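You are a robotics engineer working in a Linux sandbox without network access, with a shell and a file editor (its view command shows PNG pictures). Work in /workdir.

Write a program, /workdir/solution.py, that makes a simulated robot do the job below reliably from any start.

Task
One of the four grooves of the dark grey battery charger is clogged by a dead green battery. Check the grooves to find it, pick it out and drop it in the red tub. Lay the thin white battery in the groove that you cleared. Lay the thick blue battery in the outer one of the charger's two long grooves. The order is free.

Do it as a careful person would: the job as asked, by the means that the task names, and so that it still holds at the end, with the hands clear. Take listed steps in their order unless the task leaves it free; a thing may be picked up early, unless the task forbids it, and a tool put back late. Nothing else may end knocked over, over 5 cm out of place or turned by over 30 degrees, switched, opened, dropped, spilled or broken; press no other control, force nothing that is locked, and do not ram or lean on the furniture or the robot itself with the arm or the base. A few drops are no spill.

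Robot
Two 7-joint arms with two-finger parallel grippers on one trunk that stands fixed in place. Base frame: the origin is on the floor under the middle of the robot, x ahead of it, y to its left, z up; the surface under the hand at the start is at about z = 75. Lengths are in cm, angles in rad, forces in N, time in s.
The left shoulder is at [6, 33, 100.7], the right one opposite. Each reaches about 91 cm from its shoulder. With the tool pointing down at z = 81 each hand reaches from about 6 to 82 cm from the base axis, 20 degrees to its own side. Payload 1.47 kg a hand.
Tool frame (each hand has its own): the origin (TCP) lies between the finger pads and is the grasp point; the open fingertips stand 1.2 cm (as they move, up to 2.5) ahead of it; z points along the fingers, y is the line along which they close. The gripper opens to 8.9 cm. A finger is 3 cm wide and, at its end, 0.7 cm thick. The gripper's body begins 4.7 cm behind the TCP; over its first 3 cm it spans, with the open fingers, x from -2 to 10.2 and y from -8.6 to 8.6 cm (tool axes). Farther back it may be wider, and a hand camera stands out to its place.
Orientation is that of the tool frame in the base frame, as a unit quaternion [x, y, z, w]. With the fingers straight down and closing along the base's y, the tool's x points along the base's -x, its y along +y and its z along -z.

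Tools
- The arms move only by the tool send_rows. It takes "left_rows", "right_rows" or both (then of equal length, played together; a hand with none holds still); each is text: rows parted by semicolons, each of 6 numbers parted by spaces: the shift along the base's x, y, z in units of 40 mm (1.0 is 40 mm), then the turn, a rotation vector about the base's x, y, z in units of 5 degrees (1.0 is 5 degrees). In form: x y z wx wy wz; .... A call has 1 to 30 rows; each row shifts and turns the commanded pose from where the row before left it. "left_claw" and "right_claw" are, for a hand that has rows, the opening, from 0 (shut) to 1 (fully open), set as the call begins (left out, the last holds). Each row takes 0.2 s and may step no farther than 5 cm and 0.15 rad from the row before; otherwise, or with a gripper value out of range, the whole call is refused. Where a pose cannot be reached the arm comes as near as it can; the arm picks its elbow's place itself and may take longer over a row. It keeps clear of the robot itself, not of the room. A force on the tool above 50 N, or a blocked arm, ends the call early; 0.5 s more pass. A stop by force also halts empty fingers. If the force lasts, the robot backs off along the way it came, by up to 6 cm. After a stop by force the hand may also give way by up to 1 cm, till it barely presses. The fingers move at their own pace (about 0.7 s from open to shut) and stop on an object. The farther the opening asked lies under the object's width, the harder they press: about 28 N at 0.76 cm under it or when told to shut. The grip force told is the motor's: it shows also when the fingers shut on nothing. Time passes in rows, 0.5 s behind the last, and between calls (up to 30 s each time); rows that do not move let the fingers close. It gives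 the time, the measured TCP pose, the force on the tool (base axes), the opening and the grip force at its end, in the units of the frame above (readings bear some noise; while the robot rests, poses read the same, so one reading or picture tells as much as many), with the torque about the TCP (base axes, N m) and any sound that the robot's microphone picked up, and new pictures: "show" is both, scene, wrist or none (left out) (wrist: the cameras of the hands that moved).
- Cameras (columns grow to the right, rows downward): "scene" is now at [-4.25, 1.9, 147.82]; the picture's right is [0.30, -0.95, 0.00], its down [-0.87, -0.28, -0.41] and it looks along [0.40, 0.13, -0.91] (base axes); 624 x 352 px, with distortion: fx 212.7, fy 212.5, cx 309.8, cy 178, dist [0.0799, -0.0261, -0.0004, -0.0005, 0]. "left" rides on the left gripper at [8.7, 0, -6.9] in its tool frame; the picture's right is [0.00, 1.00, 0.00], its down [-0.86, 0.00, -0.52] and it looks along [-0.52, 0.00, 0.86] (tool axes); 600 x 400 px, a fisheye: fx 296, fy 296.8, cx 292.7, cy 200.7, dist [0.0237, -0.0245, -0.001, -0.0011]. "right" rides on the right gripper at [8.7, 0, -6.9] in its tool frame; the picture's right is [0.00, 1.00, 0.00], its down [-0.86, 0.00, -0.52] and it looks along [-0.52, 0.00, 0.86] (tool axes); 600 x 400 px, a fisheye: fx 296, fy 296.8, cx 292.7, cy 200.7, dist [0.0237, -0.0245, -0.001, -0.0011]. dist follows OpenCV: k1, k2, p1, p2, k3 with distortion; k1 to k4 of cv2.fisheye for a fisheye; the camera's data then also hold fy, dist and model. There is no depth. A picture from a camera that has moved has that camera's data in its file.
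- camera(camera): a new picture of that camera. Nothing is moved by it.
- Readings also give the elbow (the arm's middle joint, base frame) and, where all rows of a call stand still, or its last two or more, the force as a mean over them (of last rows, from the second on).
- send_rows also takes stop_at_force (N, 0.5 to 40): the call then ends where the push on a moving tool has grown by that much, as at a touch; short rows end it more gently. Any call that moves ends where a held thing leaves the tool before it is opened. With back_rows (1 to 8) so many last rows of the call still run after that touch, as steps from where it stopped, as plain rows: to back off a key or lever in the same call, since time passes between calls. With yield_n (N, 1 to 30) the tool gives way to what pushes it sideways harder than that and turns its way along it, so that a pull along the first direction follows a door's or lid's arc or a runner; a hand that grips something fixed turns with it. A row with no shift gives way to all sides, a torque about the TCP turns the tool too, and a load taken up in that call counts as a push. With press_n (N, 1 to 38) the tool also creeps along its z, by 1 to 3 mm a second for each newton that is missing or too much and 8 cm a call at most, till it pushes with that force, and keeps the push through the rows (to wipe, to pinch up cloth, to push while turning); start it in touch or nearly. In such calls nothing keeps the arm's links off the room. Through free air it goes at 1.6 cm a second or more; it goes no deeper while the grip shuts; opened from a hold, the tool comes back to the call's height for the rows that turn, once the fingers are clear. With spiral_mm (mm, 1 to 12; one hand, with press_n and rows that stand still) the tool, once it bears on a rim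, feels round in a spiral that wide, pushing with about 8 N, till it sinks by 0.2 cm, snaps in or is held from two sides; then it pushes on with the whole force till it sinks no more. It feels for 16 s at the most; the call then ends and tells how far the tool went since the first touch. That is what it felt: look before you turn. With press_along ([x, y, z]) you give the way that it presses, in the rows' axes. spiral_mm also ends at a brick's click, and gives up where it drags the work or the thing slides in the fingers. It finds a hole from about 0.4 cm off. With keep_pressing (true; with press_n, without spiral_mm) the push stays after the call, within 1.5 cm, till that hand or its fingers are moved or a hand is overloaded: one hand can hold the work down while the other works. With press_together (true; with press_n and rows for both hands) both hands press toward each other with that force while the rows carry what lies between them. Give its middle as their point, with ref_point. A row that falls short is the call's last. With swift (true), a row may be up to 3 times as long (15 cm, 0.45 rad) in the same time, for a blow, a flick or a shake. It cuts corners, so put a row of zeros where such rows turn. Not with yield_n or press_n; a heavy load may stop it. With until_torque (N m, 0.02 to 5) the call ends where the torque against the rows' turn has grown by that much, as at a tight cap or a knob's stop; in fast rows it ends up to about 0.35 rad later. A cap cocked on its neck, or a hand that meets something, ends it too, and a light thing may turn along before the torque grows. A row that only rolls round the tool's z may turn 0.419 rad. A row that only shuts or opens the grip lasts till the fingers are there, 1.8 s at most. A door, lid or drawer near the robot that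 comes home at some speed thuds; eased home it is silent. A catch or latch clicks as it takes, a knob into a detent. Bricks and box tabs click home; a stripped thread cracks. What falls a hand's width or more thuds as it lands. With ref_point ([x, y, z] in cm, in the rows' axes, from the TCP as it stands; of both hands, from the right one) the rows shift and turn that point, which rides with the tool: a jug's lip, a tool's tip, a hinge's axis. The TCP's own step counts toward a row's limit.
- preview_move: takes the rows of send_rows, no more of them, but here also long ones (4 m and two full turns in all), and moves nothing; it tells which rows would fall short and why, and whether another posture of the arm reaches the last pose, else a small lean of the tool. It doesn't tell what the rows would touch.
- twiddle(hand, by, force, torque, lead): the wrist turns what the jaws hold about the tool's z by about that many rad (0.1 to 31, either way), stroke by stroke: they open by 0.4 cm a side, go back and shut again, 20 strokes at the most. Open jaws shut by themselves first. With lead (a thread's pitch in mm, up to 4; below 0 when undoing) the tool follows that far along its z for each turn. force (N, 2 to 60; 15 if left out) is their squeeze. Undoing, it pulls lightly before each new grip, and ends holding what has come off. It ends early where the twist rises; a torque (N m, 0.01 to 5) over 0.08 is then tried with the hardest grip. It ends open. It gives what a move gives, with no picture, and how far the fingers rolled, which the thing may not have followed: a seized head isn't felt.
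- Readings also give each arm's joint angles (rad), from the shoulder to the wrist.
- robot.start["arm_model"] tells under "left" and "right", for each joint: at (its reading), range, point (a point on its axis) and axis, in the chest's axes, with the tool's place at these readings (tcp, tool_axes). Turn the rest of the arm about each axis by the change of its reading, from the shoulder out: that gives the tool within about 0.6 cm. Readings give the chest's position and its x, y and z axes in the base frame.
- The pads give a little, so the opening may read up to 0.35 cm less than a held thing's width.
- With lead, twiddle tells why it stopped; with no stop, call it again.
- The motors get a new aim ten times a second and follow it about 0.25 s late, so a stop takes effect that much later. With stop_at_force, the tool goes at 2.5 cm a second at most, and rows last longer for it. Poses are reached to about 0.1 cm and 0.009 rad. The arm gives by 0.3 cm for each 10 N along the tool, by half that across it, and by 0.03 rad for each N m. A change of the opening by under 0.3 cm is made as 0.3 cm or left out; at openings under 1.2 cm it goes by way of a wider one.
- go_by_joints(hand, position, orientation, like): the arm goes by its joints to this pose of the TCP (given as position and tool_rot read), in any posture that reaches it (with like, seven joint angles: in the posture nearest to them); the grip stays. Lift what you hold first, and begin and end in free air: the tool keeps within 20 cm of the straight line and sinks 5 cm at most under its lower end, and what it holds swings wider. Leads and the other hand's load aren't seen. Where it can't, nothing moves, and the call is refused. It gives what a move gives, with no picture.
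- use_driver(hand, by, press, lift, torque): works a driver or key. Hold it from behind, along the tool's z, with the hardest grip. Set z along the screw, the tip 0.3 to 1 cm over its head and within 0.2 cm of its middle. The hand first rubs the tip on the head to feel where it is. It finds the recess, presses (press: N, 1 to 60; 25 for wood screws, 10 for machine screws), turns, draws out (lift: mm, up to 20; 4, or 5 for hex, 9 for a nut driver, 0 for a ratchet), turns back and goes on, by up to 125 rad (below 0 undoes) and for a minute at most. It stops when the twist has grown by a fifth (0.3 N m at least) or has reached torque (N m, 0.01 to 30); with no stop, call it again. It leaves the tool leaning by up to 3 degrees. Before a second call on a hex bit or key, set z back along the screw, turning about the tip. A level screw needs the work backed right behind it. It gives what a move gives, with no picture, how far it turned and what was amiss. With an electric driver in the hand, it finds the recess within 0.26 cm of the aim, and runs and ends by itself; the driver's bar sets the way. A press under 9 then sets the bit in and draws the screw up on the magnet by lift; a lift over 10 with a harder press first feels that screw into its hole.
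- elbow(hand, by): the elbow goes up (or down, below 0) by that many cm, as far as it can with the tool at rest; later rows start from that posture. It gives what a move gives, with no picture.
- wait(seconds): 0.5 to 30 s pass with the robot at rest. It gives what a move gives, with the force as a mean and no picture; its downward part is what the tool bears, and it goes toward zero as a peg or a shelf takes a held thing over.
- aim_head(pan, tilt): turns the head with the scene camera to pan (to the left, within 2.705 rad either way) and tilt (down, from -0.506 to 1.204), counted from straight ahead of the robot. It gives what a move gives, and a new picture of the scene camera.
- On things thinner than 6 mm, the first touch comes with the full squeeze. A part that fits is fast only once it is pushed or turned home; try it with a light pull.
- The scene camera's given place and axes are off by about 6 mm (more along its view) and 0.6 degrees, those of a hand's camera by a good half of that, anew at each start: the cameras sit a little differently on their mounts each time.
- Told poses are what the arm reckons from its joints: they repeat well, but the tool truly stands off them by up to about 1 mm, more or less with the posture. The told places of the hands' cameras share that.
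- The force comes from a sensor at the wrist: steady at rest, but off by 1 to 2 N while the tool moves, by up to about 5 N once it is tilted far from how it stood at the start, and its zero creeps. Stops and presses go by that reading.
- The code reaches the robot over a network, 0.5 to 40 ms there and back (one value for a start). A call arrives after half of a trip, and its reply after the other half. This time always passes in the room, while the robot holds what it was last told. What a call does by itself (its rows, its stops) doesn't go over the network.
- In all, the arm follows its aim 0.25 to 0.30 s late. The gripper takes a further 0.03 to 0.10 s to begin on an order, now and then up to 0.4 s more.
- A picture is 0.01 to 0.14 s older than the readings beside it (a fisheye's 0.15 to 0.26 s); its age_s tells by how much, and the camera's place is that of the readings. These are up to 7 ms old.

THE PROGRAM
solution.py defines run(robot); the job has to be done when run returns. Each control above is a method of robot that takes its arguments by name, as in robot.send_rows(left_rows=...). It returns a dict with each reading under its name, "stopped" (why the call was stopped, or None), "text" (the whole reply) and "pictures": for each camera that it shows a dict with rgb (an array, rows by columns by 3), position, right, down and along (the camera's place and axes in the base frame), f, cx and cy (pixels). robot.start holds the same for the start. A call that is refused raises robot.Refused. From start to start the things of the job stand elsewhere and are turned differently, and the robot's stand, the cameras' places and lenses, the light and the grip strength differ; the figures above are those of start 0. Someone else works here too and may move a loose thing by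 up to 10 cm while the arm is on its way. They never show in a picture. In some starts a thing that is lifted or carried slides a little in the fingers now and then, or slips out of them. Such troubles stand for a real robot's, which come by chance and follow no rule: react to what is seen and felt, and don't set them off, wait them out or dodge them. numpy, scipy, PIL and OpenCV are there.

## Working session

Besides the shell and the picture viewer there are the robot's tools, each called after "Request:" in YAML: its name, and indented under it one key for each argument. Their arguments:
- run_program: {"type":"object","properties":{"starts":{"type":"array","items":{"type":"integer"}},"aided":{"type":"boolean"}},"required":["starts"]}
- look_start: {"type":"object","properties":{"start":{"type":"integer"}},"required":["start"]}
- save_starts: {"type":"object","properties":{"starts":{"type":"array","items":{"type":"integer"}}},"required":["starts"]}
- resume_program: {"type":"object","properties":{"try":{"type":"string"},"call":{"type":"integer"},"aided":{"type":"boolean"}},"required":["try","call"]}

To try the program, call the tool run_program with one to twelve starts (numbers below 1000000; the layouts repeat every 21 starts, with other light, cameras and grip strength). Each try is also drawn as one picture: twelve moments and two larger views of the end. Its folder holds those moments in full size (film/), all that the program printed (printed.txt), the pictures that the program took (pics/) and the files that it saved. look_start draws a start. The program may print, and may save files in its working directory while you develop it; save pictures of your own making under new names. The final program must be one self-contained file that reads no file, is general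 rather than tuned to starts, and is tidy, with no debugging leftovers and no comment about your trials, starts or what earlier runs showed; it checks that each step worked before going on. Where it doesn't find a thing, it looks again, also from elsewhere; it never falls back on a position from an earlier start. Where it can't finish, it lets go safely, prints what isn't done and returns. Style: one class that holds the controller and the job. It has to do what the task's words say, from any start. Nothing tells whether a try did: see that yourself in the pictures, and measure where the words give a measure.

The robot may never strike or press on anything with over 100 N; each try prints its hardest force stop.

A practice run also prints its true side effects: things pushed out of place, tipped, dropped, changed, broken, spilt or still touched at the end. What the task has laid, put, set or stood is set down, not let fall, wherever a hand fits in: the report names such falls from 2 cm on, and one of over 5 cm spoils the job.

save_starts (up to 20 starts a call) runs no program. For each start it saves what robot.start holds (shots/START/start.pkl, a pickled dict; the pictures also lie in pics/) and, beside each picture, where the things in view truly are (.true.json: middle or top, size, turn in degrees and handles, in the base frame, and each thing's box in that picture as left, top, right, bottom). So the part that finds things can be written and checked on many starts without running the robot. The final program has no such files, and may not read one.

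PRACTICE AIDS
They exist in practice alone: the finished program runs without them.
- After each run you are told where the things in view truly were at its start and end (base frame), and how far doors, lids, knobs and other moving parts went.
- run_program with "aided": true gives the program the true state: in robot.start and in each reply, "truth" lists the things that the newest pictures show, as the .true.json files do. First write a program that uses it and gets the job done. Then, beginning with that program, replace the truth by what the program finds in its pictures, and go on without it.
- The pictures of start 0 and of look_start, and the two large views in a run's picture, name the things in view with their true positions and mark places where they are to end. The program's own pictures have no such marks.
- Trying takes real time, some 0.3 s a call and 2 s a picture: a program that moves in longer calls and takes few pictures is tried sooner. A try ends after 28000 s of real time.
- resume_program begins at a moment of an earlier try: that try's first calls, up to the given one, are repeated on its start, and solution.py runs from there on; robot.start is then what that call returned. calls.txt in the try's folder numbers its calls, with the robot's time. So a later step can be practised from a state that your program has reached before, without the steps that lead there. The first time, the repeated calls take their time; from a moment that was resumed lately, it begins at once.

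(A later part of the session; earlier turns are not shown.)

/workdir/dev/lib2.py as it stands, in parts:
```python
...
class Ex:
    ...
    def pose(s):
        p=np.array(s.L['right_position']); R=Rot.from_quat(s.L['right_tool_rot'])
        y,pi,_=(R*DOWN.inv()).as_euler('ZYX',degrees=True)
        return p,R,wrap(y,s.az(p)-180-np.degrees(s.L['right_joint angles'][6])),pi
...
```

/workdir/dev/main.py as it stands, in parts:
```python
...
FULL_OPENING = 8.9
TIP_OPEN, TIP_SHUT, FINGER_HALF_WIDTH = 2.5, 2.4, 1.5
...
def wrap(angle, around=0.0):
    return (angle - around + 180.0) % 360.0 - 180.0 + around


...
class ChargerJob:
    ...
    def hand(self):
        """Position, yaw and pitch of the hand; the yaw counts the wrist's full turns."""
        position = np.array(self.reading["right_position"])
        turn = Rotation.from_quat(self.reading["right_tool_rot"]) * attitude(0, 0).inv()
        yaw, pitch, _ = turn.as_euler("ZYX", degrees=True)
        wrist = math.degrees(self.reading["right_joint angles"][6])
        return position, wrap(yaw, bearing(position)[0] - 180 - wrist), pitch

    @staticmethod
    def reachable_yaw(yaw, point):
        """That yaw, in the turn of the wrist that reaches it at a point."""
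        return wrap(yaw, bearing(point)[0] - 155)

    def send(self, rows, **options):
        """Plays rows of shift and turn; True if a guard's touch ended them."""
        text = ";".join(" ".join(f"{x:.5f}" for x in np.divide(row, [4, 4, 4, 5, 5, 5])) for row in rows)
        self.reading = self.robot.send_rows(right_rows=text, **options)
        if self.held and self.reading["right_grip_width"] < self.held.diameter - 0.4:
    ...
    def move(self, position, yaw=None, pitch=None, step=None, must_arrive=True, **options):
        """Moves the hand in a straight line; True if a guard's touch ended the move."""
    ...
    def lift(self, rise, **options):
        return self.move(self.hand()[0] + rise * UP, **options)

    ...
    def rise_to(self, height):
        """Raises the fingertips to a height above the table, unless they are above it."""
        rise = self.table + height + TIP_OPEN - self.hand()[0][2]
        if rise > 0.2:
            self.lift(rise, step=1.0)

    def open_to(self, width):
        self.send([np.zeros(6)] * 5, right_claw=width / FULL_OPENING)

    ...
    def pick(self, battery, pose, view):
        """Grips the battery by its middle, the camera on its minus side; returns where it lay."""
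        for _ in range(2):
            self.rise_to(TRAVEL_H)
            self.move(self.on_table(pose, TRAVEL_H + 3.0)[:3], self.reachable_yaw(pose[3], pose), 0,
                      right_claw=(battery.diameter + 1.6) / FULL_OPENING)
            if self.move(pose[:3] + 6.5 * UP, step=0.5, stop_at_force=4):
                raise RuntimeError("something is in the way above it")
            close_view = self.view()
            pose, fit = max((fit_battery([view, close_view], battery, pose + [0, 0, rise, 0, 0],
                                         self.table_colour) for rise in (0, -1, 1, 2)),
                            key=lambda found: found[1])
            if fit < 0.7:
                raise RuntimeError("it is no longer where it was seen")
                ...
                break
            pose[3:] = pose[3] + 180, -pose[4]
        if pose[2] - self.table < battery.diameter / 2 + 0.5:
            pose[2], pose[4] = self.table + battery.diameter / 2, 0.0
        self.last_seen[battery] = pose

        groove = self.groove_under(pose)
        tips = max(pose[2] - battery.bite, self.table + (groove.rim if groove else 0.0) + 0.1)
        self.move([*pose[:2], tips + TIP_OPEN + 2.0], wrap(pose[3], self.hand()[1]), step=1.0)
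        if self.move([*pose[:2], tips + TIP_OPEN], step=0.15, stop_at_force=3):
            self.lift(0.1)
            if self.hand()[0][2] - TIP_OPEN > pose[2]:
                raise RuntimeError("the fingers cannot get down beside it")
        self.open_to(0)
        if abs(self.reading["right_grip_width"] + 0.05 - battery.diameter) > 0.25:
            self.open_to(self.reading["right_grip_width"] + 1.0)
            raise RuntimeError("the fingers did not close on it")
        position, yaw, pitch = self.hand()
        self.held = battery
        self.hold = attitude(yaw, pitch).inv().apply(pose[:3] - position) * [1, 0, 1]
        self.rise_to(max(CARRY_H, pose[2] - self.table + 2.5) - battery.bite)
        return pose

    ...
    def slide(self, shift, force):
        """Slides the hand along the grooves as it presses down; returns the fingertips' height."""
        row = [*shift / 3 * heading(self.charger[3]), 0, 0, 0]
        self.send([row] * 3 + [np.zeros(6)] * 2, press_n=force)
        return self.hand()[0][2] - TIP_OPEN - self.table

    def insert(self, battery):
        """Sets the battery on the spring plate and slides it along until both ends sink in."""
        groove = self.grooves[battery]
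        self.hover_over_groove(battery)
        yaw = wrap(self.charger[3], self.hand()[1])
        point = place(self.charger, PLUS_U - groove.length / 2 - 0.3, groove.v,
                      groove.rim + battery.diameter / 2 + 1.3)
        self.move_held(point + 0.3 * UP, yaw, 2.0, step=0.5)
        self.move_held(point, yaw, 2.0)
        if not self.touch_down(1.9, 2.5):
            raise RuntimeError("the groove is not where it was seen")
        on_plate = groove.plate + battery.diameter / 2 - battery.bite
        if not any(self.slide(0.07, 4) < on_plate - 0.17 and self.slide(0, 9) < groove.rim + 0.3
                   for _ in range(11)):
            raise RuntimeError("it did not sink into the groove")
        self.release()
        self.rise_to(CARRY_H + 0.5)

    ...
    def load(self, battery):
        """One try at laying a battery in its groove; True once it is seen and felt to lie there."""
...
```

Request:
run_program:
  starts: [8,9,10,15]
  aided: true

```text
start 8: the program ran to its end; ended at 275 s after 149 calls; force stops 0; side effects: none; picture: runs/015_start8/film.png
truly, at the start (base frame, cm): alkaline AAA battery middle [60.0, -17.0, 78.1], turned 2.0 degrees; tub for used batteries top [38.7, 7.3, 75.2], turned 82.0 degrees; rechargeable AAA battery middle [33.1, -15.3, 75.5], turned -103.0 degrees; charger's right small bay top [59.9, -16.7, 76.8], turned -93.0 degrees; lithium battery middle [28.9, -9.0, 75.8], turned -90.0 degrees; charger's left big bay top [59.5, -5.2, 76.8], turned -93.0 degrees; tub for used batteries middle [38.7, 7.3, 78.5], turned 82.0 degrees; battery charger middle [57.0, -10.8, 76.7], turned -93.0 degrees; tray for rechargeables middle [60.0, -30.0, 75.7], turned -94.0 degrees; battery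 tester middle [56.0, 3.8, 76.7], turned -86.0 degrees; tray for lithium batteries middle [70.5, -29.0, 75.9], turned -87.0 degrees
truly, at the end (base frame, cm): alkaline AAA battery middle [38.4, 7.0, 75.7], turned -129.0 degrees; tub for used batteries top [38.7, 7.3, 75.2], turned 82.0 degrees; rechargeable AAA battery middle [60.0, -16.6, 77.3], turned -3.0 degrees; charger's right small bay top [60.0, -16.7, 76.8], turned -93.0 degrees; lithium battery middle [59.6, -5.2, 77.6], turned -3.0 degrees; charger's left big bay top [59.5, -5.2, 76.8], turned -93.0 degrees; battery spring middle [58.0, -13.1, 77.4], slid to -0.0 (shut 0.0, open 0.3); battery spring middle [56.1, -9.1, 77.7], slid to -0.0 (shut 0.0, open 0.3); battery charger middle [57.0, -10.8, 76.7], turned -93.0 degrees; battery spring middle [56.2, -5.1, 77.7], slid to 0.19 (shut 0.0, open 0.3); tray for rechargeables middle [60.0, -30.0, 75.7], turned -94.0 degrees; battery spring middle [57.2, 1.8, 77.4], slid to -0.0 (shut 0.0, open 0.3); battery spring middle [54.9, 5.6, 77.7], slid to -0.0 (shut 0.0, open 0.3); tub for used batteries middle [38.7, 7.3, 78.5], turned 82.0 degrees; battery tester middle [56.0, 3.8, 76.7], turned -86.0 degrees; tray for lithium batteries middle [70.5, -29.0, 75.9], turned -87.0 degrees
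truly, parts that move: minus key slides from 0 (shut) to 1 (open) mm: -0 at the start, -0 to -0 on the way, -0 at the end; plus key slides from 0 (shut) to 1 (open) mm: -0 at the start, -0 to -0 on the way, -0 at the end; mode key slides from 0 (shut) to 1 (open) mm: -0 at the start, -0 to -0 on the way, -0 at the end; power key slides from 0 (shut) to 1 (open) mm: -0 at the start, -0 to -0 on the way, -0 at the end; battery spring slides from 0 (shut) to 3 (open) mm: -0 at the start, -0 to 2.3 on the way, -0 at the end; battery cover slides from 0 (shut) to 54 (open) mm: 0 at the start, 0 to 0 on the way, 0 at the end
t 274.9 pics 39

start 9: the program ran to its end; ended at 270 s after 148 calls; force stops 0; side effects: none; picture: runs/015_start9/film.png
truly, at the start (base frame, cm): alkaline AAA battery middle [60.0, -22.0, 78.1], turned 2.0 degrees; tub for used batteries top [45.6, 24.7, 75.2], turned -42.0 degrees; rechargeable AAA battery middle [29.7, -25.7, 75.5], turned -111.0 degrees; charger's right small bay top [59.9, -21.7, 76.8], turned -93.0 degrees; lithium battery middle [34.2, -6.9, 75.8], turned -76.0 degrees; charger's left big bay top [59.5, -10.2, 76.8], turned -93.0 degrees; battery charger middle [57.0, -15.8, 76.7], turned -93.0 degrees; tub for used batteries middle [45.6, 24.7, 78.5], turned -42.0 degrees; tray for rechargeables middle [60.0, -35.0, 75.7], turned -94.0 degrees; battery tester middle [56.0, -1.2, 76.7], turned -86.0 degrees
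truly, at the end (base frame, cm): alkaline AAA battery middle [45.6, 24.7, 75.7], turned -124.0 degrees; tub for used batteries top [45.6, 24.7, 75.2], turned -42.0 degrees; rechargeable AAA battery middle [60.0, -21.6, 77.3], turned -3.0 degrees; charger's right small bay top [59.9, -21.7, 76.8], turned -93.0 degrees; lithium battery middle [59.6, -10.1, 77.6], turned -3.0 degrees; charger's left big bay top [59.5, -10.2, 76.8], turned -93.0 degrees; battery spring middle [56.1, -14.1, 77.7], slid to -0.0 (shut 0.0, open 0.3); battery spring middle [56.1, -10.1, 77.7], slid to 0.19 (shut 0.0, open 0.3); battery charger middle [57.0, -15.8, 76.7], turned -93.0 degrees; battery spring middle [57.2, -3.2, 77.4], slid to -0.0 (shut 0.0, open 0.3); battery spring middle [54.9, 0.6, 77.7], slid to -0.0 (shut 0.0, open 0.3); battery tester middle [56.0, -1.2, 76.7], turned -86.0 degrees; tray for rechargeables middle [60.0, -35.0, 75.7], turned -94.0 degrees; minus key middle [31.1, 75.8, 76.9], slid to -0.0 (shut 0.0, open 0.1); plus key middle [32.7, 74.9, 76.9], slid to -0.0 (shut 0.0, open 0.1); tray for lithium batteries middle [70.5, -34.0, 75.9], turned -87.0 degrees
truly, parts that move: minus key slides from 0 (shut) to 1 (open) mm: -0 at the start, -0 to -0 on the way, -0 at the end; plus key slides from 0 (shut) to 1 (open) mm: -0 at the start, -0 to -0 on the way, -0 at the end; battery spring slides from 0 (shut) to 3 (open) mm: -0 at the start, -0 to 2.1 on the way, -0 at the end; timer key slides from 0 (shut) to 1 (open) mm: -0 at the start, -0 to -0 on the way, -0 at the end; clean key slides from 0 (shut) to 1 (open) mm: -0 at the start, -0 to -0 on the way, -0 at the end; lock key slides from 0 (shut) to 1 (open) mm: -0 at the start, -0 to -0 on the way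, -0 at the end; eco key slides from 0 (shut) to 1 (open) mm: -0 at the start, -0 to -0 on the way, -0 at the end; battery cover slides from 0 (shut) to 54 (open) mm: 0 at the start, 0 to 0 on the way, 0 at the end
t 270.3 pics 38

start 10: the program ran to its end; ended at 437 s after 237 calls; force stops 0; side effects: none; picture: runs/015_start10/film.png
truly, at the start (base frame, cm): alkaline AAA battery middle [65.0, -17.0, 78.1], turned 2.0 degrees; tub for used batteries top [32.6, 11.1, 75.2], turned 8.0 degrees; rechargeable AAA battery middle [52.5, -16.7, 75.5], turned -104.0 degrees; charger's right small bay top [64.9, -16.7, 76.8], turned -93.0 degrees; lithium battery middle [40.3, -7.0, 75.8], turned 72.0 degrees; charger's left big bay top [64.5, -5.2, 76.8], turned -93.0 degrees; tub for used batteries middle [32.6, 11.1, 78.5], turned 8.0 degrees; battery charger middle [62.0, -10.8, 76.7], turned -93.0 degrees; tray for rechargeables middle [65.0, -30.0, 75.7], turned -94.0 degrees; battery tester middle [61.0, 3.8, 76.7], turned -86.0 degrees
truly, at the end (base frame, cm): alkaline AAA battery middle [32.7, 11.1, 75.7], turned -121.0 degrees; tub for used batteries top [32.6, 11.1, 75.2], turned 8.0 degrees; rechargeable AAA battery middle [52.5, -16.7, 75.5], turned -104.0 degrees; charger's right small bay top [64.9, -16.7, 76.8], turned -93.0 degrees; lithium battery middle [64.6, -5.1, 77.6], turned -3.0 degrees; charger's left big bay top [64.5, -5.2, 76.8], turned -93.0 degrees; battery spring middle [62.8, -16.6, 77.4], slid to -0.0 (shut 0.0, open 0.3); battery spring middle [61.1, -9.1, 77.7], slid to -0.0 (shut 0.0, open 0.3); battery spring middle [63.0, -13.1, 77.4], slid to -0.0 (shut 0.0, open 0.3); battery charger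 middle [62.0, -10.8, 76.7], turned -93.0 degrees; battery spring middle [61.1, -5.1, 77.7], slid to 0.19 (shut 0.0, open 0.3); tray for rechargeables middle [65.0, -30.0, 75.7], turned -94.0 degrees; battery spring middle [62.2, 1.8, 77.4], slid to -0.0 (shut 0.0, open 0.3); battery spring middle [59.9, 5.6, 77.7], slid to -0.0 (shut 0.0, open 0.3); battery tester middle [61.0, 3.8, 76.7], turned -86.0 degrees; minus key middle [36.1, 80.8, 76.9], slid to -0.0 (shut 0.0, open 0.1)
truly, parts that move: minus key slides from 0 (shut) to 1 (open) mm: -0 at the start, -0 to -0 on the way, -0 at the end; plus key slides from 0 (shut) to 1 (open) mm: -0 at the start, -0 to -0 on the way, -0 at the end; battery spring slides from 0 (shut) to 3 (open) mm: -0 at the start, -0 to 1.9 on the way, -0 at the end
White battery: the fingers cannot get down beside it.
White battery: the fingers cannot get down beside it.
White battery: the fingers cannot get down beside it.
White battery: the fingers cannot get down beside it.
White battery: the fingers cannot get down beside it.
White battery: the fingers cannot get down beside it.
White battery: the fingers cannot get down beside it.
White battery: the fingers cannot get down beside it.
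White battery: the fingers cannot get down beside it.
White battery: the fingers cannot get down beside it.
Not done: the white battery is not in its groove.
t 437.2 pics 64

start 15: the program ran to its end; ended at 283 s after 153 calls; force stops 0; side effects: none; picture: runs/015_start15/film.png
truly, at the start (base frame, cm): alkaline AAA battery middle [65.0, -12.0, 78.1], turned 2.0 degrees; tub for used batteries top [51.1, 33.5, 75.2], turned 13.0 degrees; rechargeable AAA battery middle [37.0, -17.4, 75.5], turned 98.0 degrees; charger's right small bay top [64.9, -11.7, 76.8], turned -93.0 degrees; lithium battery middle [37.5, -2.1, 75.8], turned -52.0 degrees; charger's left big bay top [64.5, -0.2, 76.8], turned -93.0 degrees; battery tester middle [61.0, 8.8, 76.7], turned -86.0 degrees; battery spring middle [61.3, -0.1, 77.7], slid to -0.0 (shut 0.0, open 0.3); tub for used batteries middle [51.1, 33.5, 78.5], turned 13.0 degrees; battery spring middle [61.1, -4.1, 77.7], slid to -0.0 (shut 0.0, open 0.3); battery charger middle [62.0, -5.8, 76.7], turned -93.0 degrees; eraser middle [76.0, 9.5, 75.6], turned -65.0 degrees
truly, at the end (base frame, cm): alkaline AAA battery middle [52.9, 36.2, 75.7], turned -122.0 degrees; tub for used batteries top [51.1, 33.5, 75.2], turned 13.0 degrees; rechargeable AAA battery middle [65.1, -11.6, 77.3], turned -3.0 degrees; charger's right small bay top [65.0, -11.6, 76.8], turned -93.0 degrees; lithium battery middle [64.6, -0.1, 77.6], turned -3.0 degrees; charger's left big bay top [64.5, -0.2, 76.8], turned -93.0 degrees; battery spring middle [63.0, -8.0, 77.4], slid to -0.0 (shut 0.0, open 0.3); battery spring middle [61.2, -4.0, 77.7], slid to -0.0 (shut 0.0, open 0.3); tray for rechargeables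 middle [65.0, -25.0, 75.7], turned -94.0 degrees; battery charger middle [62.1, -5.8, 76.7], turned -93.0 degrees; battery spring middle [61.2, 0.0, 77.7], slid to 0.19 (shut 0.0, open 0.3); battery spring middle [62.2, 6.8, 77.4], slid to -0.0 (shut 0.0, open 0.3); tray for lithium batteries middle [75.5, -24.0, 75.9], turned -87.0 degrees; battery spring middle [59.9, 10.6, 77.7], slid to -0.0 (shut 0.0, open 0.3); battery tester middle [61.0, 8.8, 76.7], turned -86.0 degrees
truly, parts that move: battery spring slides from 0 (shut) to 3 (open) mm: -0 at the start, -0 to 2 on the way, -0 at the end; minus key slides from 0 (shut) to 1 (open) mm: -0 at the start, -0 to -0 on the way, -0 at the end
t 283.3 pics 41
```

```bash
cd /workdir && grep -E "load|pick" runs/015_start10/log.txt | sed -n 2,8p | cut -c1-220; ls runs/015_start10/*.pkl | sed -n 13,22p | xargs -n1 basename | tr '\n' ' '; for s in 8 9 15; do grep -E "slide|press_home " runs/015_start$s/log.txt | awk '{print $3,$4,$5}' | tr '\n' '|'; echo; done
```

```text
  95.4 load/find white [ 52.53 -16.63  75.52 256.41   0.  ] [  0.03   0.07   0.02 360.41   0.  ]
  98.3 load/is_in_groove False
 110.7 load/pick EXC RuntimeError('the fingers cannot get down beside it') [  52.54  -16.61   78.6  -103.4    -0.16] [ 0.07  0.38  0.28  2.14 -0.17  0.65 -0.87]
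 120.5 load/find white [ 52.55 -16.62  75.52 256.32   0.  ] [  0.05   0.08   0.02 360.32   0.  ]
 123.2 load/is_in_groove False
 135.8 load/pick EXC RuntimeError('the fingers cannot get down beside it') [  52.56  -16.63   78.59 -103.49    0.23] [ 0.03  0.38  0.31  2.15 -0.18  0.64 -0.87]
 145.7 load/find white [ 52.55 -16.66  75.52 256.4    0.  ] [  0.05   0.04   0.02 360.4    0.  ]
13_find_tub.pkl 14_find.pkl 15_inspect.pkl 16_sight_charger.pkl 17_sight_charger.pkl 18_pick.pkl 19_inspect.pkl 20_sight_charger.pkl 21_sight_charger.pkl 22_pick.pkl 0.07 4 0.44|0.07 4 0.43|0.07 4 0.43|0.07 4 0.43|0.07 4 0.43|0.07 4 0.43|0.07 4 0.44|0.07 4 0.43|0.07 4 0.02|0 9 0.00|0 10 2.66|True true uvh|0.07 4 0.74|0.07 4 0.74|0.07 4 0.70|0.07 4 0.71|0.07 4 0.70|0.07 4 0.70|0.07 4 0.46|0 9 0.03|0 10 3.26|True true uvh|
0.07 4 0.43|0.07 4 0.44|0.07 4 0.44|0.07 4 0.41|0.07 4 0.41|0.07 4 0.10|0 9 0.00|0 10 2.70|True true uvh|0.07 4 0.67|0.07 4 0.68|0.07 4 0.67|0.07 4 0.66|0.07 4 0.38|0 9 0.00|0 10 3.28|True true uvh|
0.07 4 0.48|0.07 4 0.49|0.07 4 0.49|0.07 4 0.14|0 9 0.00|0 10 2.67|True true uvh|0.07 4 0.81|0.07 4 0.81|0.07 4 0.81|0.07 4 0.82|0.07 4 0.81|0.07 4 0.81|0.07 4 0.53|0 9 0.00|0 10 3.29|True true uvh|
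```

View /workdir/runs/015_start10/film.png

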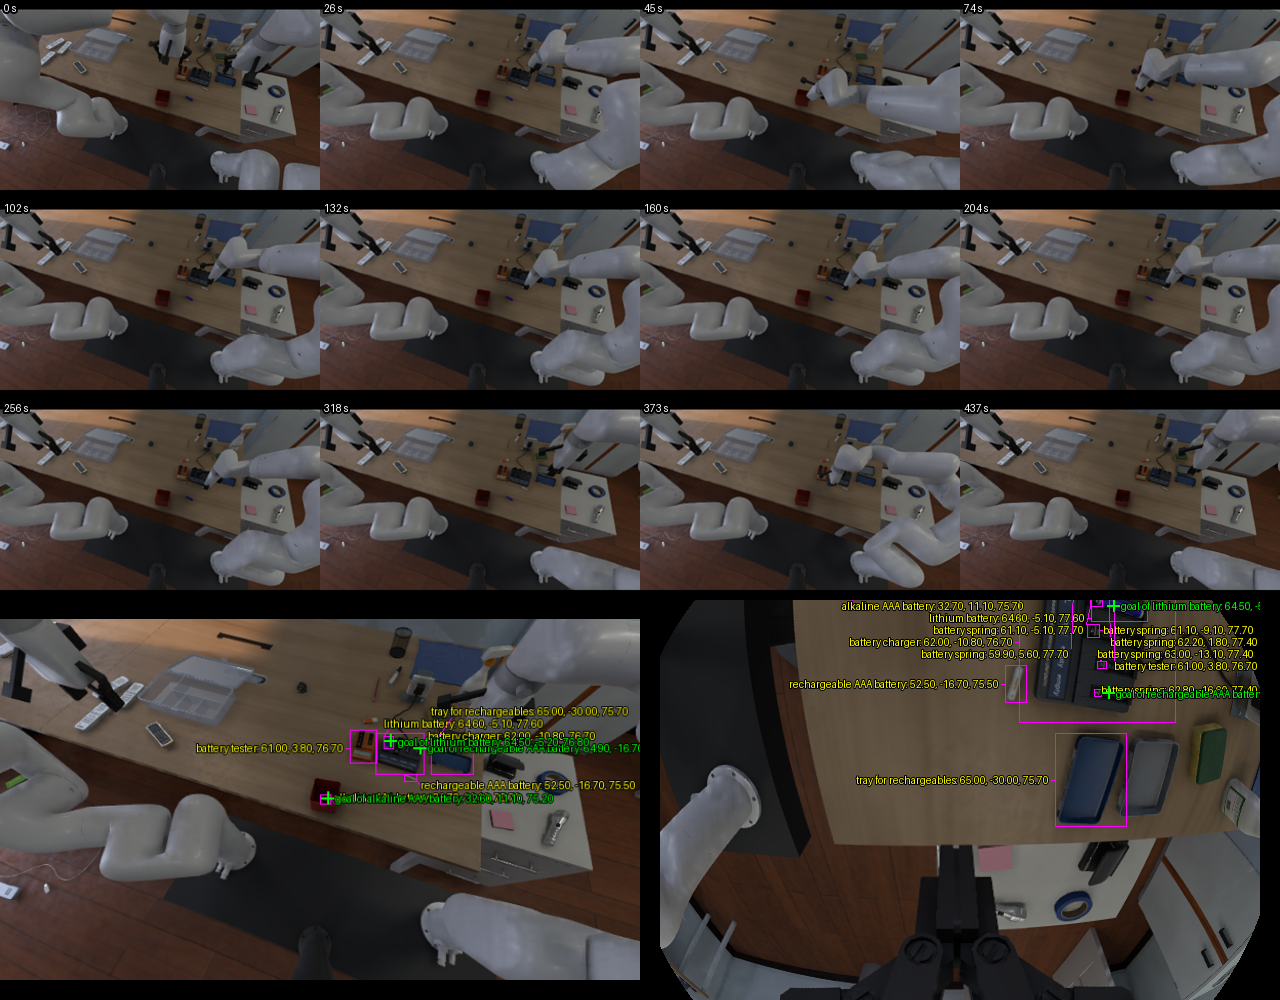

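```bash
cd /workdir && ls shots/10 shots/10/pics 2>/dev/null | head -20; python3 - <<'EOF'
import json,glob,numpy as np,math
for s in range(21):
    T={}
    for s2 in (s,s+21):
      for f in glob.glob(f'shots/{s2}/**/*.true.json',recursive=True):
        d=json.load(open(f))
        d=d if isinstance(d,list) else d.get('things',d)
        for t in d:
            if 'centre' in t and 'yaw' in t: T.setdefault(t['name'],t)
    c=T['battery charger']; out=[]
    for n in ('rechargeable AAA battery','lithium battery'):
        if n not in T: out.append('?'); continue
        b=T[n]; a=math.radians(c['yaw']+90); d=np.array(b['centre'][:2])-c['centre'][:2]
        u=d@[math.cos(a),math.sin(a)]; v=d@[-math.sin(a),math.cos(a)]
        out.append(f"u {u:6.1f} v {v:6.1f} yaw {(b['yaw']-c['yaw']-90+180)%360-180:5.0f}")
    w,b=T.get('rechargeable AAA battery'),T.get('lithium battery')
    print(s,out,'%.1f'%np.hypot(*(np.array(w['centre'][:2])-b['centre'][:2])) if w and b else '')
EOF
```

```text
shots/10:
pics
start.pkl

shots/10/pics:
000_left.json
000_left.png
000_left.true.json
000_right.json
000_right.png
000_right.true.json
000_scene.json
000_scene.png
000_scene.true.json
0 ['u  -16.8 v  -14.2 yaw   115', 'u  -25.4 v    6.6 yaw  -116'] 22.5
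1 ['u  -16.7 v   -7.5 yaw    88', 'u  -15.7 v    3.5 yaw   -23'] 11.0
2 ['u  -24.6 v   -7.3 yaw    23', 'u  -17.0 v    2.2 yaw  -138'] 12.1
3 ['u  -23.1 v  -11.0 yaw    61', 'u  -19.8 v    8.6 yaw   -84'] 19.9
4 ['u   -6.5 v  -15.2 yaw    77', 'u  -10.9 v    4.6 yaw   -95'] 20.3
5 ['u  -18.4 v  -10.0 yaw    28', 'u  -20.6 v    0.6 yaw  -162'] 10.8
6 ['u  -24.9 v   -8.4 yaw   160', 'u  -16.2 v    2.0 yaw   -21'] 13.5
7 ['u  -28.4 v   -7.2 yaw   -40', 'u  -22.0 v   15.9 yaw  -139'] 23.9
8 ['u  -23.6 v   -5.7 yaw  -100', 'u  -28.2 v    0.3 yaw   -87'] 7.6
9 ['u  -26.7 v  -11.3 yaw  -108', 'u  -23.2 v    7.7 yaw   -73'] 19.3
10 ['u   -9.2 v   -6.4 yaw  -101', 'u  -21.9 v    2.7 yaw    75'] 15.6
11 ['u  -24.8 v  -13.3 yaw   151', 'u  -26.7 v    0.1 yaw   147'] 13.6
12 ['u  -25.8 v   -6.5 yaw   152', 'u  -26.0 v   14.7 yaw   -32'] 21.1
13 ['u  -16.4 v  -11.0 yaw    63', 'u  -27.3 v    2.6 yaw   -16'] 17.3
14 ['u  -13.7 v   -6.1 yaw    46', 'u  -25.8 v   12.3 yaw  -149'] 22.0
15 ['u  -24.4 v  -12.9 yaw   101', 'u  -24.7 v    2.4 yaw   -49'] 15.3
16 ['u  -23.0 v   -8.5 yaw   114', 'u  -30.1 v    5.2 yaw   157'] 15.5
17 ['u  -24.5 v  -15.1 yaw   -83', 'u  -21.5 v    3.1 yaw    30'] 18.4
18 ['u  -28.1 v   -8.4 yaw    27', 'u  -22.7 v    2.0 yaw    23'] 11.7
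19 ['u  -11.2 v  -11.8 yaw   142', 'u  -16.5 v   10.5 yaw    24'] 22.9
20 ['u  -25.5 v  -10.3 yaw   -77', 'u  -26.8 v    4.4 yaw  -117'] 14.8
```

```bash
cd /workdir && grep -h "hold err" runs/015_*/log.txt | cut -c1-110; python3 - <<'EOF'
s=open('dev/main.py').read()
def rep(a,b):
    global s
    assert s.count(a)==1,(s.count(a),a)
    s=s.replace(a,b)
rep('''        self.move([*pose[:2], tips + TIP_OPEN + 2.0], wrap(pose[3], self.hand()[1]), step=1.0)
        if self.move([*pose[:2], tips + TIP_OPEN], step=0.15, stop_at_force=3):
            self.lift(0.1)
            if self.hand()[0][2] - TIP_OPEN > pose[2]:
                raise RuntimeError("the fingers cannot get down beside it")
        self.open_to(0)
''','''        for margin in (1.4, 0.6):
            self.move([*pose[:2], tips + TIP_OPEN + 2.5], wrap(pose[3], self.hand()[1]), step=1.0,
                      right_claw=(battery.diameter + margin) / FULL_OPENING)
            if self.move([*pose[:2], tips + TIP_OPEN], step=0.15, stop_at_force=3):
                self.lift(0.1)
            if self.hand()[0][2] - TIP_OPEN < max(pose[2] - 0.15, tips + 0.15):
                break
        else:
            raise RuntimeError("the fingers cannot get down beside it")
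        self.open_to(0)
''')
rep("right_claw=(battery.diameter + 1.6) / FULL_OPENING)","right_claw=(battery.diameter + 1.4) / FULL_OPENING)")
rep('''        on_plate = groove.plate + battery.diameter / 2 - battery.bite
        if not any(self.slide(0.07, 4) < on_plate - 0.17 and''','''        on_plate = max(self.tip_height(), groove.plate + battery.diameter / 2 - battery.bite - 0.12)
        if not any(self.slide(0.07, 4) < on_plate - 0.18 and''')
rep('''        return self.hand()[0][2] - TIP_OPEN - self.table

''','''        return self.tip_height()

''')
rep('''    @staticmethod
    def reachable_yaw(''','''    def tip_height(self):
        return self.hand()[0][2] - TIP_OPEN - self.table

    @staticmethod
    def reachable_yaw(''')
rep('''        rise = self.table + height + TIP_OPEN - self.hand()[0][2]
''','''        rise = height - self.tip_height()
''')
open('dev/main.py','w').write(s)
EOF
cat dev/main.py dev/tail.py > solution.py && python3 -c "import solution"
```

```text
 378.3 insert/hover_over_groove hold err [-0.05  0.02 -0.03] yaw -0.13602780258685243 tilt 0.0 [-0.24  1.16  1
 156.5 insert/hover_over_groove hold err [-0.19  0.08 -0.03] yaw 0.09322058716927017 tilt 0.0 [-0.05  0.74  0.
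 229.0 insert/hover_over_groove hold err [ 0.1   0.11 -0.04] yaw -0.02097127411084898 tilt 1.0 [ 0.14  0.94  0
 138.0 insert/hover_over_groove hold err [ 0.05  0.09 -0.03] yaw 0.2076967107219332 tilt 1.0 [ 0.17  0.46  0.1
 220.0 insert/hover_over_groove hold err [ 0.05  0.14 -0.15] yaw -0.021052901307740512 tilt 1.0 [ 0.12  0.63  
 143.1 insert/hover_over_groove hold err [-0.07 -0.02  0.07] yaw 0.09276322196609499 tilt 0.0 [ 0.24  0.43 -0.
 217.8 insert/hover_over_groove hold err [-0.07  0.    0.05] yaw 0.09333492840841018 tilt 1.0 [ 0.26  0.53  0.
```

Request:
run_program:
  starts: [10,7,11,13,14,16]
  aided: true

```text
start 10: the program ran to its end; ended at 495 s after 286 calls; force stops 0; side effects: none; picture: runs/016_start10/film.png
truly, at the start (base frame, cm): alkaline AAA battery middle [65.0, -17.0, 78.1], turned 2.0 degrees; tub for used batteries top [32.6, 11.1, 75.2], turned 8.0 degrees; rechargeable AAA battery middle [52.5, -16.7, 75.5], turned -104.0 degrees; charger's right small bay top [64.9, -16.7, 76.8], turned -93.0 degrees; lithium battery middle [40.3, -7.0, 75.8], turned 72.0 degrees; charger's left big bay top [64.5, -5.2, 76.8], turned -93.0 degrees; tub for used batteries middle [32.6, 11.1, 78.5], turned 8.0 degrees; battery charger middle [62.0, -10.8, 76.7], turned -93.0 degrees; tray for rechargeables middle [65.0, -30.0, 75.7], turned -94.0 degrees; battery tester middle [61.0, 3.8, 76.7], turned -86.0 degrees
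truly, at the end (base frame, cm): alkaline AAA battery middle [32.6, 11.0, 75.7], turned -120.0 degrees; tub for used batteries top [32.6, 11.1, 75.2], turned 8.0 degrees; rechargeable AAA battery middle [82.3, -0.2, 75.5], turned 28.0 degrees; charger's right small bay top [64.9, -16.7, 76.8], turned -93.0 degrees; lithium battery middle [64.6, -5.2, 77.6], turned -3.0 degrees; charger's left big bay top [64.5, -5.2, 76.8], turned -93.0 degrees; battery spring middle [62.8, -16.6, 77.4], slid to -0.0 (shut 0.0, open 0.3); battery spring middle [61.1, -9.1, 77.7], slid to -0.0 (shut 0.0, open 0.3); battery spring middle [63.0, -13.1, 77.4], slid to -0.0 (shut 0.0, open 0.3); battery charger middle [62.0, -10.8, 76.7], turned -93.0 degrees; battery spring middle [61.1, -5.1, 77.7], slid to 0.19 (shut 0.0, open 0.3); tray for rechargeables middle [65.0, -30.0, 75.7], turned -94.0 degrees; battery spring middle [62.2, 1.8, 77.4], slid to -0.0 (shut 0.0, open 0.3); battery spring middle [59.9, 5.6, 77.7], slid to -0.0 (shut 0.0, open 0.3); battery tester middle [61.0, 3.8, 76.7], turned -86.0 degrees; minus key middle [36.1, 80.8, 76.9], slid to -0.0 (shut 0.0, open 0.1)
truly, parts that move: minus key slides from 0 (shut) to 1 (open) mm: -0 at the start, -0 to -0 on the way, -0 at the end; plus key slides from 0 (shut) to 1 (open) mm: -0 at the start, -0 to -0 on the way, -0 at the end; battery spring slides from 0 (shut) to 3 (open) mm: -0 at the start, -0 to 2.2 on the way, -0 at the end; battery cover slides from 0 (shut) to 54 (open) mm: 0 at the start, 0 to 0 on the way, 0 at the end
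White battery: the charger is no longer in its place.
White battery: the charger is no longer in its place.
White battery: it slipped out of the fingers.
White battery: it slipped out of the fingers.
White battery: the arm cannot reach its place.
While going to rest: the arm cannot reach its place.
White battery: the arm cannot reach its place.
While going to rest: the arm cannot reach its place.
White battery: the arm cannot reach its place.
While going to rest: the arm cannot reach its place.
White battery: the arm cannot reach its place.
While going to rest: the arm cannot reach its place.
Not done: the white battery is not in its groove.
t 495.4 pics 68

start 7: the program ran to its end; ended at 249 s after 134 calls; force stops 0; side effects: none; picture: runs/016_start7/film.png
truly, at the start (base frame, cm): alkaline AAA battery middle [60.0, -12.0, 78.1], turned 2.0 degrees; tub for used batteries top [33.2, 26.1, 75.2], turned 159.0 degrees; rechargeable AAA battery middle [28.3, -11.5, 75.5], turned -43.0 degrees; charger's right small bay top [59.9, -11.7, 76.8], turned -93.0 degrees; lithium battery middle [35.9, 11.2, 75.8], turned -142.0 degrees; charger's left big bay top [59.5, -0.2, 76.8], turned -93.0 degrees; tub for used batteries middle [33.2, 26.1, 78.5], turned 159.0 degrees; battery spring middle [54.9, 10.6, 77.7], slid to -0.0 (shut 0.0, open 0.3); tray for rechargeables middle [60.0, -25.0, 75.7], turned -94.0 degrees; battery spring middle [56.1, -4.1, 77.7], slid to -0.0 (shut 0.0, open 0.3); battery tester middle [56.0, 8.8, 76.7], turned -86.0 degrees; battery charger middle [57.0, -5.8, 76.7], turned -93.0 degrees; battery spring middle [56.3, -0.1, 77.7], slid to -0.0 (shut 0.0, open 0.3); tray for lithium batteries middle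 [70.5, -24.0, 75.9], turned -87.0 degrees; eraser middle [71.0, 9.5, 75.6], turned -65.0 degrees
truly, at the end (base frame, cm): alkaline AAA battery middle [33.3, 26.1, 75.7], turned -115.0 degrees; tub for used batteries top [33.2, 26.1, 75.2], turned 159.0 degrees; rechargeable AAA battery middle [60.0, -11.7, 77.3], turned -3.0 degrees; charger's right small bay top [60.0, -11.7, 76.8], turned -93.0 degrees; lithium battery middle [59.6, -0.2, 77.6], turned -3.0 degrees; charger's left big bay top [59.5, -0.2, 76.8], turned -93.0 degrees; battery spring middle [58.0, -8.1, 77.4], slid to -0.0 (shut 0.0, open 0.3); battery spring middle [56.1, -4.1, 77.7], slid to -0.0 (shut 0.0, open 0.3); tray for rechargeables middle [60.0, -25.0, 75.7], turned -94.0 degrees; battery charger middle [57.0, -5.8, 76.7], turned -93.0 degrees; battery spring middle [56.2, -0.1, 77.7], slid to 0.19 (shut 0.0, open 0.3); tray for lithium batteries middle [70.5, -24.0, 75.9], turned -87.0 degrees; battery spring middle [57.2, 6.8, 77.4], slid to -0.0 (shut 0.0, open 0.3); battery spring middle [54.9, 10.6, 77.7], slid to -0.0 (shut 0.0, open 0.3); battery tester middle [56.0, 8.8, 76.7], turned -86.0 degrees; battery cover middle [31.8, 85.0, 75.1], slid to 0.0 (shut 0.0, open 5.4)
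truly, parts that move: battery spring slides from 0 (shut) to 3 (open) mm: -0 at the start, -0 to 2.1 on the way, -0 at the end; battery cover slides from 0 (shut) to 54 (open) mm: 0 at the start, 0 to 0 on the way, 0 at the end
t 249.4 pics 34

start 11: the program ran to its end; ended at 283 s after 142 calls; force stops 0; side effects: none; picture: runs/016_start11/film.png
truly, at the start (base frame, cm): alkaline AAA battery middle [60.0, -22.0, 78.1], turned 2.0 degrees; tub for used batteries top [29.2, 1.1, 75.2], turned 60.0 degrees; rechargeable AAA battery middle [31.5, -27.8, 75.5], turned 148.0 degrees; charger's right small bay top [59.9, -21.7, 76.8], turned -93.0 degrees; lithium battery middle [30.3, -14.3, 75.8], turned 144.0 degrees; charger's left big bay top [59.5, -10.2, 76.8], turned -93.0 degrees; battery tester middle [56.0, -1.2, 76.7], turned -86.0 degrees; battery spring middle [56.3, -10.1, 77.7], slid to -0.0 (shut 0.0, open 0.3); tub for used batteries middle [29.2, 1.1, 78.5], turned 60.0 degrees; battery spring middle [56.1, -14.1, 77.7], slid to -0.0 (shut 0.0, open 0.3); tray for rechargeables middle [60.0, -35.0, 75.7], turned -94.0 degrees; battery charger middle [57.0, -15.8, 76.7], turned -93.0 degrees; eraser middle [71.0, -0.5, 75.6], turned -65.0 degrees; tray for lithium batteries middle [70.5, -34.0, 75.9], turned -87.0 degrees
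truly, at the end (base frame, cm): alkaline AAA battery middle [29.4, 1.0, 75.7], turned -125.0 degrees; tub for used batteries top [29.2, 1.1, 75.2], turned 60.0 degrees; rechargeable AAA battery middle [60.1, -21.6, 77.3], turned -3.0 degrees; charger's right small bay top [60.0, -21.7, 76.8], turned -93.0 degrees; lithium battery middle [59.6, -10.2, 77.6], turned -3.0 degrees; charger's left big bay top [59.5, -10.2, 76.8], turned -93.0 degrees; battery spring middle [56.1, -14.1, 77.7], slid to -0.0 (shut 0.0, open 0.3); battery spring middle [56.1, -10.1, 77.7], slid to 0.19 (shut 0.0, open 0.3); battery charger middle [57.0, -15.8, 76.7], turned -93.0 degrees; battery spring middle [57.2, -3.2, 77.4], slid to -0.0 (shut 0.0, open 0.3); battery spring middle [54.9, 0.6, 77.7], slid to -0.0 (shut 0.0, open 0.3); battery tester middle [56.0, -1.2, 76.7], turned -86.0 degrees; tray for rechargeables middle [60.0, -35.0, 75.7], turned -94.0 degrees; tub for used batteries middle [29.2, 1.1, 78.5], turned 60.0 degrees; tray for lithium batteries middle [70.5, -34.0, 75.9], turned -87.0 degrees; battery charger cord middle [76.4, -13.9, 75.8]
truly, parts that move: battery spring slides from 0 (shut) to 3 (open) mm: -0 at the start, -0 to 2.2 on the way, -0 at the end; hole punch lever turns from 0 (shut) to 16 (open) degrees: -0 at the start, -0 to -0 on the way, -0 at the end; minus key slides from 0 (shut) to 1 (open) mm: -0 at the start, -0 to -0 on the way, -0 at the end; plus key slides from 0 (shut) to 1 (open) mm: -0 at the start, -0 to -0 on the way, -0 at the end; timer key slides from 0 (shut) to 1 (open) mm: -0 at the start, -0 to -0 on the way, -0 at the end; clean key slides from 0 (shut) to 1 (open) mm: -0 at the start, -0 to -0 on the way, -0 at the end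; lock key slides from 0 (shut) to 1 (open) mm: -0 at the start, -0 to -0 on the way, -0 at the end; eco key slides from 0 (shut) to 1 (open) mm: -0 at the start, -0 to -0 on the way, -0 at the end
t 283.3 pics 39

start 13: the program ran to its end; ended at 257 s after 135 calls; force stops 0; side effects: none; picture: runs/016_start13/film.png
truly, at the start (base frame, cm): alkaline AAA battery middle [60.0, -17.0, 78.1], turned 2.0 degrees; tub for used batteries top [42.4, 28.3, 75.2], turned -58.0 degrees; rechargeable AAA battery middle [40.0, -20.9, 75.5], turned 60.0 degrees; charger's right small bay top [59.9, -16.7, 76.8], turned -93.0 degrees; lithium battery middle [29.9, -6.8, 75.8], turned -19.0 degrees; charger's left big bay top [59.5, -5.2, 76.8], turned -93.0 degrees; tub for used batteries middle [42.4, 28.3, 78.5], turned -58.0 degrees; battery charger middle [57.0, -10.8, 76.7], turned -93.0 degrees; tray for rechargeables middle [60.0, -30.0, 75.7], turned -94.0 degrees; battery tester middle [56.0, 3.8, 76.7], turned -86.0 degrees; tray for lithium batteries middle [70.5, -29.0, 75.9], turned -87.0 degrees
truly, at the end (base frame, cm): alkaline AAA battery middle [42.4, 28.1, 75.7], turned -121.0 degrees; tub for used batteries top [42.4, 28.3, 75.2], turned -58.0 degrees; rechargeable AAA battery middle [60.1, -16.6, 77.3], turned -3.0 degrees; charger's right small bay top [60.0, -16.7, 76.8], turned -93.0 degrees; lithium battery middle [59.7, -5.1, 77.6], turned -3.0 degrees; charger's left big bay top [59.6, -5.2, 76.8], turned -93.0 degrees; battery spring middle [58.0, -13.1, 77.4], slid to -0.0 (shut 0.0, open 0.3); battery spring middle [56.2, -9.1, 77.7], slid to -0.0 (shut 0.0, open 0.3); battery charger middle [57.0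, -10.8, 76.7], turned -93.0 degrees; battery spring middle [56.2, -5.1, 77.7], slid to 0.19 (shut 0.0, open 0.3); tray for rechargeables middle [60.0, -30.0, 75.7], turned -94.0 degrees; battery spring middle [57.2, 1.8, 77.4], slid to -0.0 (shut 0.0, open 0.3); battery spring middle [54.9, 5.6, 77.7], slid to -0.0 (shut 0.0, open 0.3); battery tester middle [56.0, 3.8, 76.7], turned -86.0 degrees; tray for lithium batteries middle [70.5, -29.0, 75.9], turned -87.0 degrees; minus key middle [31.1, 80.8, 76.9], slid to -0.0 (shut 0.0, open 0.1)
truly, parts that move: minus key slides from 0 (shut) to 1 (open) mm: -0 at the start, -0 to -0 on the way, -0 at the end; plus key slides from 0 (shut) to 1 (open) mm: -0 at the start, -0 to -0 on the way, -0 at the end; fan key slides from 0 (shut) to 1 (open) mm: -0 at the start, -0 to -0 on the way, -0 at the end; mode key slides from 0 (shut) to 1 (open) mm: -0 at the start, -0 to -0 on the way, -0 at the end; power key slides from 0 (shut) to 1 (open) mm: -0 at the start, -0 to -0 on the way, -0 at the end; battery spring slides from 0 (shut) to 3 (open) mm: -0 at the start, -0 to 1.9 on the way, -0 at the end; battery cover slides from 0 (shut) to 54 (open) mm: 0 at the start, 0 to 0 on the way, 0 at the end
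t 257.0 pics 34

start 14: the program ran to its end; ended at 291 s after 152 calls; force stops 0; side effects: none; picture: runs/016_start14/film.png
truly, at the start (base frame, cm): alkaline AAA battery middle [65.0, -22.0, 78.1], turned 2.0 degrees; tub for used batteries top [41.7, 25.6, 75.2], turned -34.0 degrees; rechargeable AAA battery middle [48.0, -21.2, 75.5], turned 43.0 degrees; charger's right small bay top [64.9, -21.7, 76.8], turned -93.0 degrees; lithium battery middle [36.9, -2.2, 75.8], turned -152.0 degrees; charger's left big bay top [64.5, -10.2, 76.8], turned -93.0 degrees; tub for used batteries middle [41.7, 25.6, 78.5], turned -34.0 degrees; battery charger middle [62.0, -15.8, 76.7], turned -93.0 degrees; tray for rechargeables middle [65.0, -35.0, 75.7], turned -94.0 degrees; battery tester middle [61.0, -1.2, 76.7], turned -86.0 degrees
truly, at the end (base frame, cm): alkaline AAA battery middle [41.3, 25.3, 75.7], turned -120.0 degrees; tub for used batteries top [41.7, 25.6, 75.2], turned -34.0 degrees; rechargeable AAA battery middle [65.1, -21.6, 77.3], turned -3.0 degrees; charger's right small bay top [65.0, -21.7, 76.8], turned -93.0 degrees; lithium battery middle [64.6, -10.1, 77.6], turned -3.0 degrees; charger's left big bay top [64.5, -10.2, 76.8], turned -93.0 degrees; battery spring middle [61.1, -14.1, 77.7], slid to -0.0 (shut 0.0, open 0.3); battery spring middle [61.1, -10.1, 77.7], slid to 0.19 (shut 0.0, open 0.3); battery charger middle [62.0, -15.8, 76.7], turned -93.0 degrees; battery spring middle [62.2, -3.2, 77.4], slid to -0.0 (shut 0.0, open 0.3); battery spring middle [59.9, 0.6, 77.7], slid to -0.0 (shut 0.0, open 0.3); battery tester middle [61.0, -1.2, 76.7], turned -86.0 degrees; tray for rechargeables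 middle [65.0, -35.0, 75.7], turned -94.0 degrees; minus key middle [36.1, 75.8, 76.9], slid to -0.0 (shut 0.0, open 0.1); plus key middle [37.7, 74.9, 76.9], slid to -0.0 (shut 0.0, open 0.1); gold remote middle [38.5, 78.2, 75.9], turned -28.0 degrees
truly, parts that move: minus key slides from 0 (shut) to 1 (open) mm: -0 at the start, -0 to -0 on the way, -0 at the end; plus key slides from 0 (shut) to 1 (open) mm: -0 at the start, -0 to -0 on the way, -0 at the end; battery spring slides from 0 (shut) to 3 (open) mm: -0 at the start, -0 to 2 on the way, -0 at the end; battery cover slides from 0 (shut) to 54 (open) mm: 0 at the start, 0 to 0 on the way, 0 at the end; timer key slides from 0 (shut) to 1 (open) mm: -0 at the start, -0 to -0 on the way, -0 at the end; clean key slides from 0 (shut) to 1 (open) mm: -0 at the start, -0 to -0 on the way, -0 at the end; lock key slides from 0 (shut) to 1 (open) mm: -0 at the start, -0 to -0 on the way, -0 at the end
t 290.9 pics 39

start 16: the program ran to its end; ended at 302 s after 157 calls; force stops 0; side effects: none; picture: runs/016_start16/film.png
truly, at the start (base frame, cm): alkaline AAA battery middle [60.0, -17.0, 78.1], turned 2.0 degrees; tub for used batteries top [25.9, 28.7, 75.2], turned 15.0 degrees; rechargeable AAA battery middle [33.6, -18.1, 75.5], turned 111.0 degrees; charger's right small bay top [59.9, -16.7, 76.8], turned -93.0 degrees; lithium battery middle [27.2, -4.0, 75.8], turned 154.0 degrees; charger's left big bay top [59.5, -5.2, 76.8], turned -93.0 degrees; tray for rechargeables middle [60.0, -30.0, 75.7], turned -94.0 degrees; tub for used batteries middle [25.9, 28.7, 78.5], turned 15.0 degrees; battery charger middle [57.0, -10.8, 76.7], turned -93.0 degrees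; battery tester middle [56.0, 3.8, 76.7], turned -86.0 degrees; tray for lithium batteries middle [70.5, -29.0, 75.9], turned -87.0 degrees
truly, at the end (base frame, cm): alkaline AAA battery middle [25.8, 28.7, 75.7], turned -108.0 degrees; tub for used batteries top [25.9, 28.7, 75.2], turned 15.0 degrees; rechargeable AAA battery middle [60.1, -16.5, 77.3], turned -3.0 degrees; charger's right small bay top [60.0, -16.6, 76.8], turned -93.0 degrees; lithium battery middle [59.6, -5.1, 77.6], turned -3.0 degrees; charger's left big bay top [59.5, -5.2, 76.8], turned -93.0 degrees; battery spring middle [58.0, -13.0, 77.4], slid to -0.0 (shut 0.0, open 0.3); battery spring middle [56.1, -9.0, 77.7], slid to -0.0 (shut 0.0, open 0.3); battery charger middle [57.0, -10.8, 76.7], turned -93.0 degrees; battery spring middle [56.1, -5.0, 77.7], slid to 0.19 (shut 0.0, open 0.3); tray for rechargeables middle [60.0, -30.0, 75.7], turned -94.0 degrees; battery spring middle [57.2, 1.8, 77.4], slid to -0.0 (shut 0.0, open 0.3); battery spring middle [54.9, 5.6, 77.7], slid to -0.0 (shut 0.0, open 0.3); battery tester middle [56.0, 3.8, 76.7], turned -86.0 degrees; tray for lithium batteries middle [70.5, -29.0, 75.9], turned -87.0 degrees; minus key middle [31.1, 80.8, 76.9], slid to -0.0 (shut 0.0, open 0.1)
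truly, parts that move: minus key slides from 0 (shut) to 1 (open) mm: -0 at the start, -0 to -0 on the way, -0 at the end; plus key slides from 0 (shut) to 1 (open) mm: -0 at the start, -0 to -0 on the way, -0 at the end; mode key slides from 0 (shut) to 1 (open) mm: -0 at the start, -0 to -0 on the way, -0 at the end; power key slides from 0 (shut) to 1 (open) mm: -0 at the start, -0 to -0 on the way, -0 at the end; battery spring slides from 0 (shut) to 3 (open) mm: -0 at the start, -0 to 2.1 on the way, -0 at the end; battery cover slides from 0 (shut) to 54 (open) mm: 0 at the start, 0 to 0 on the way, 0 at the end
t 302.3 pics 38
```

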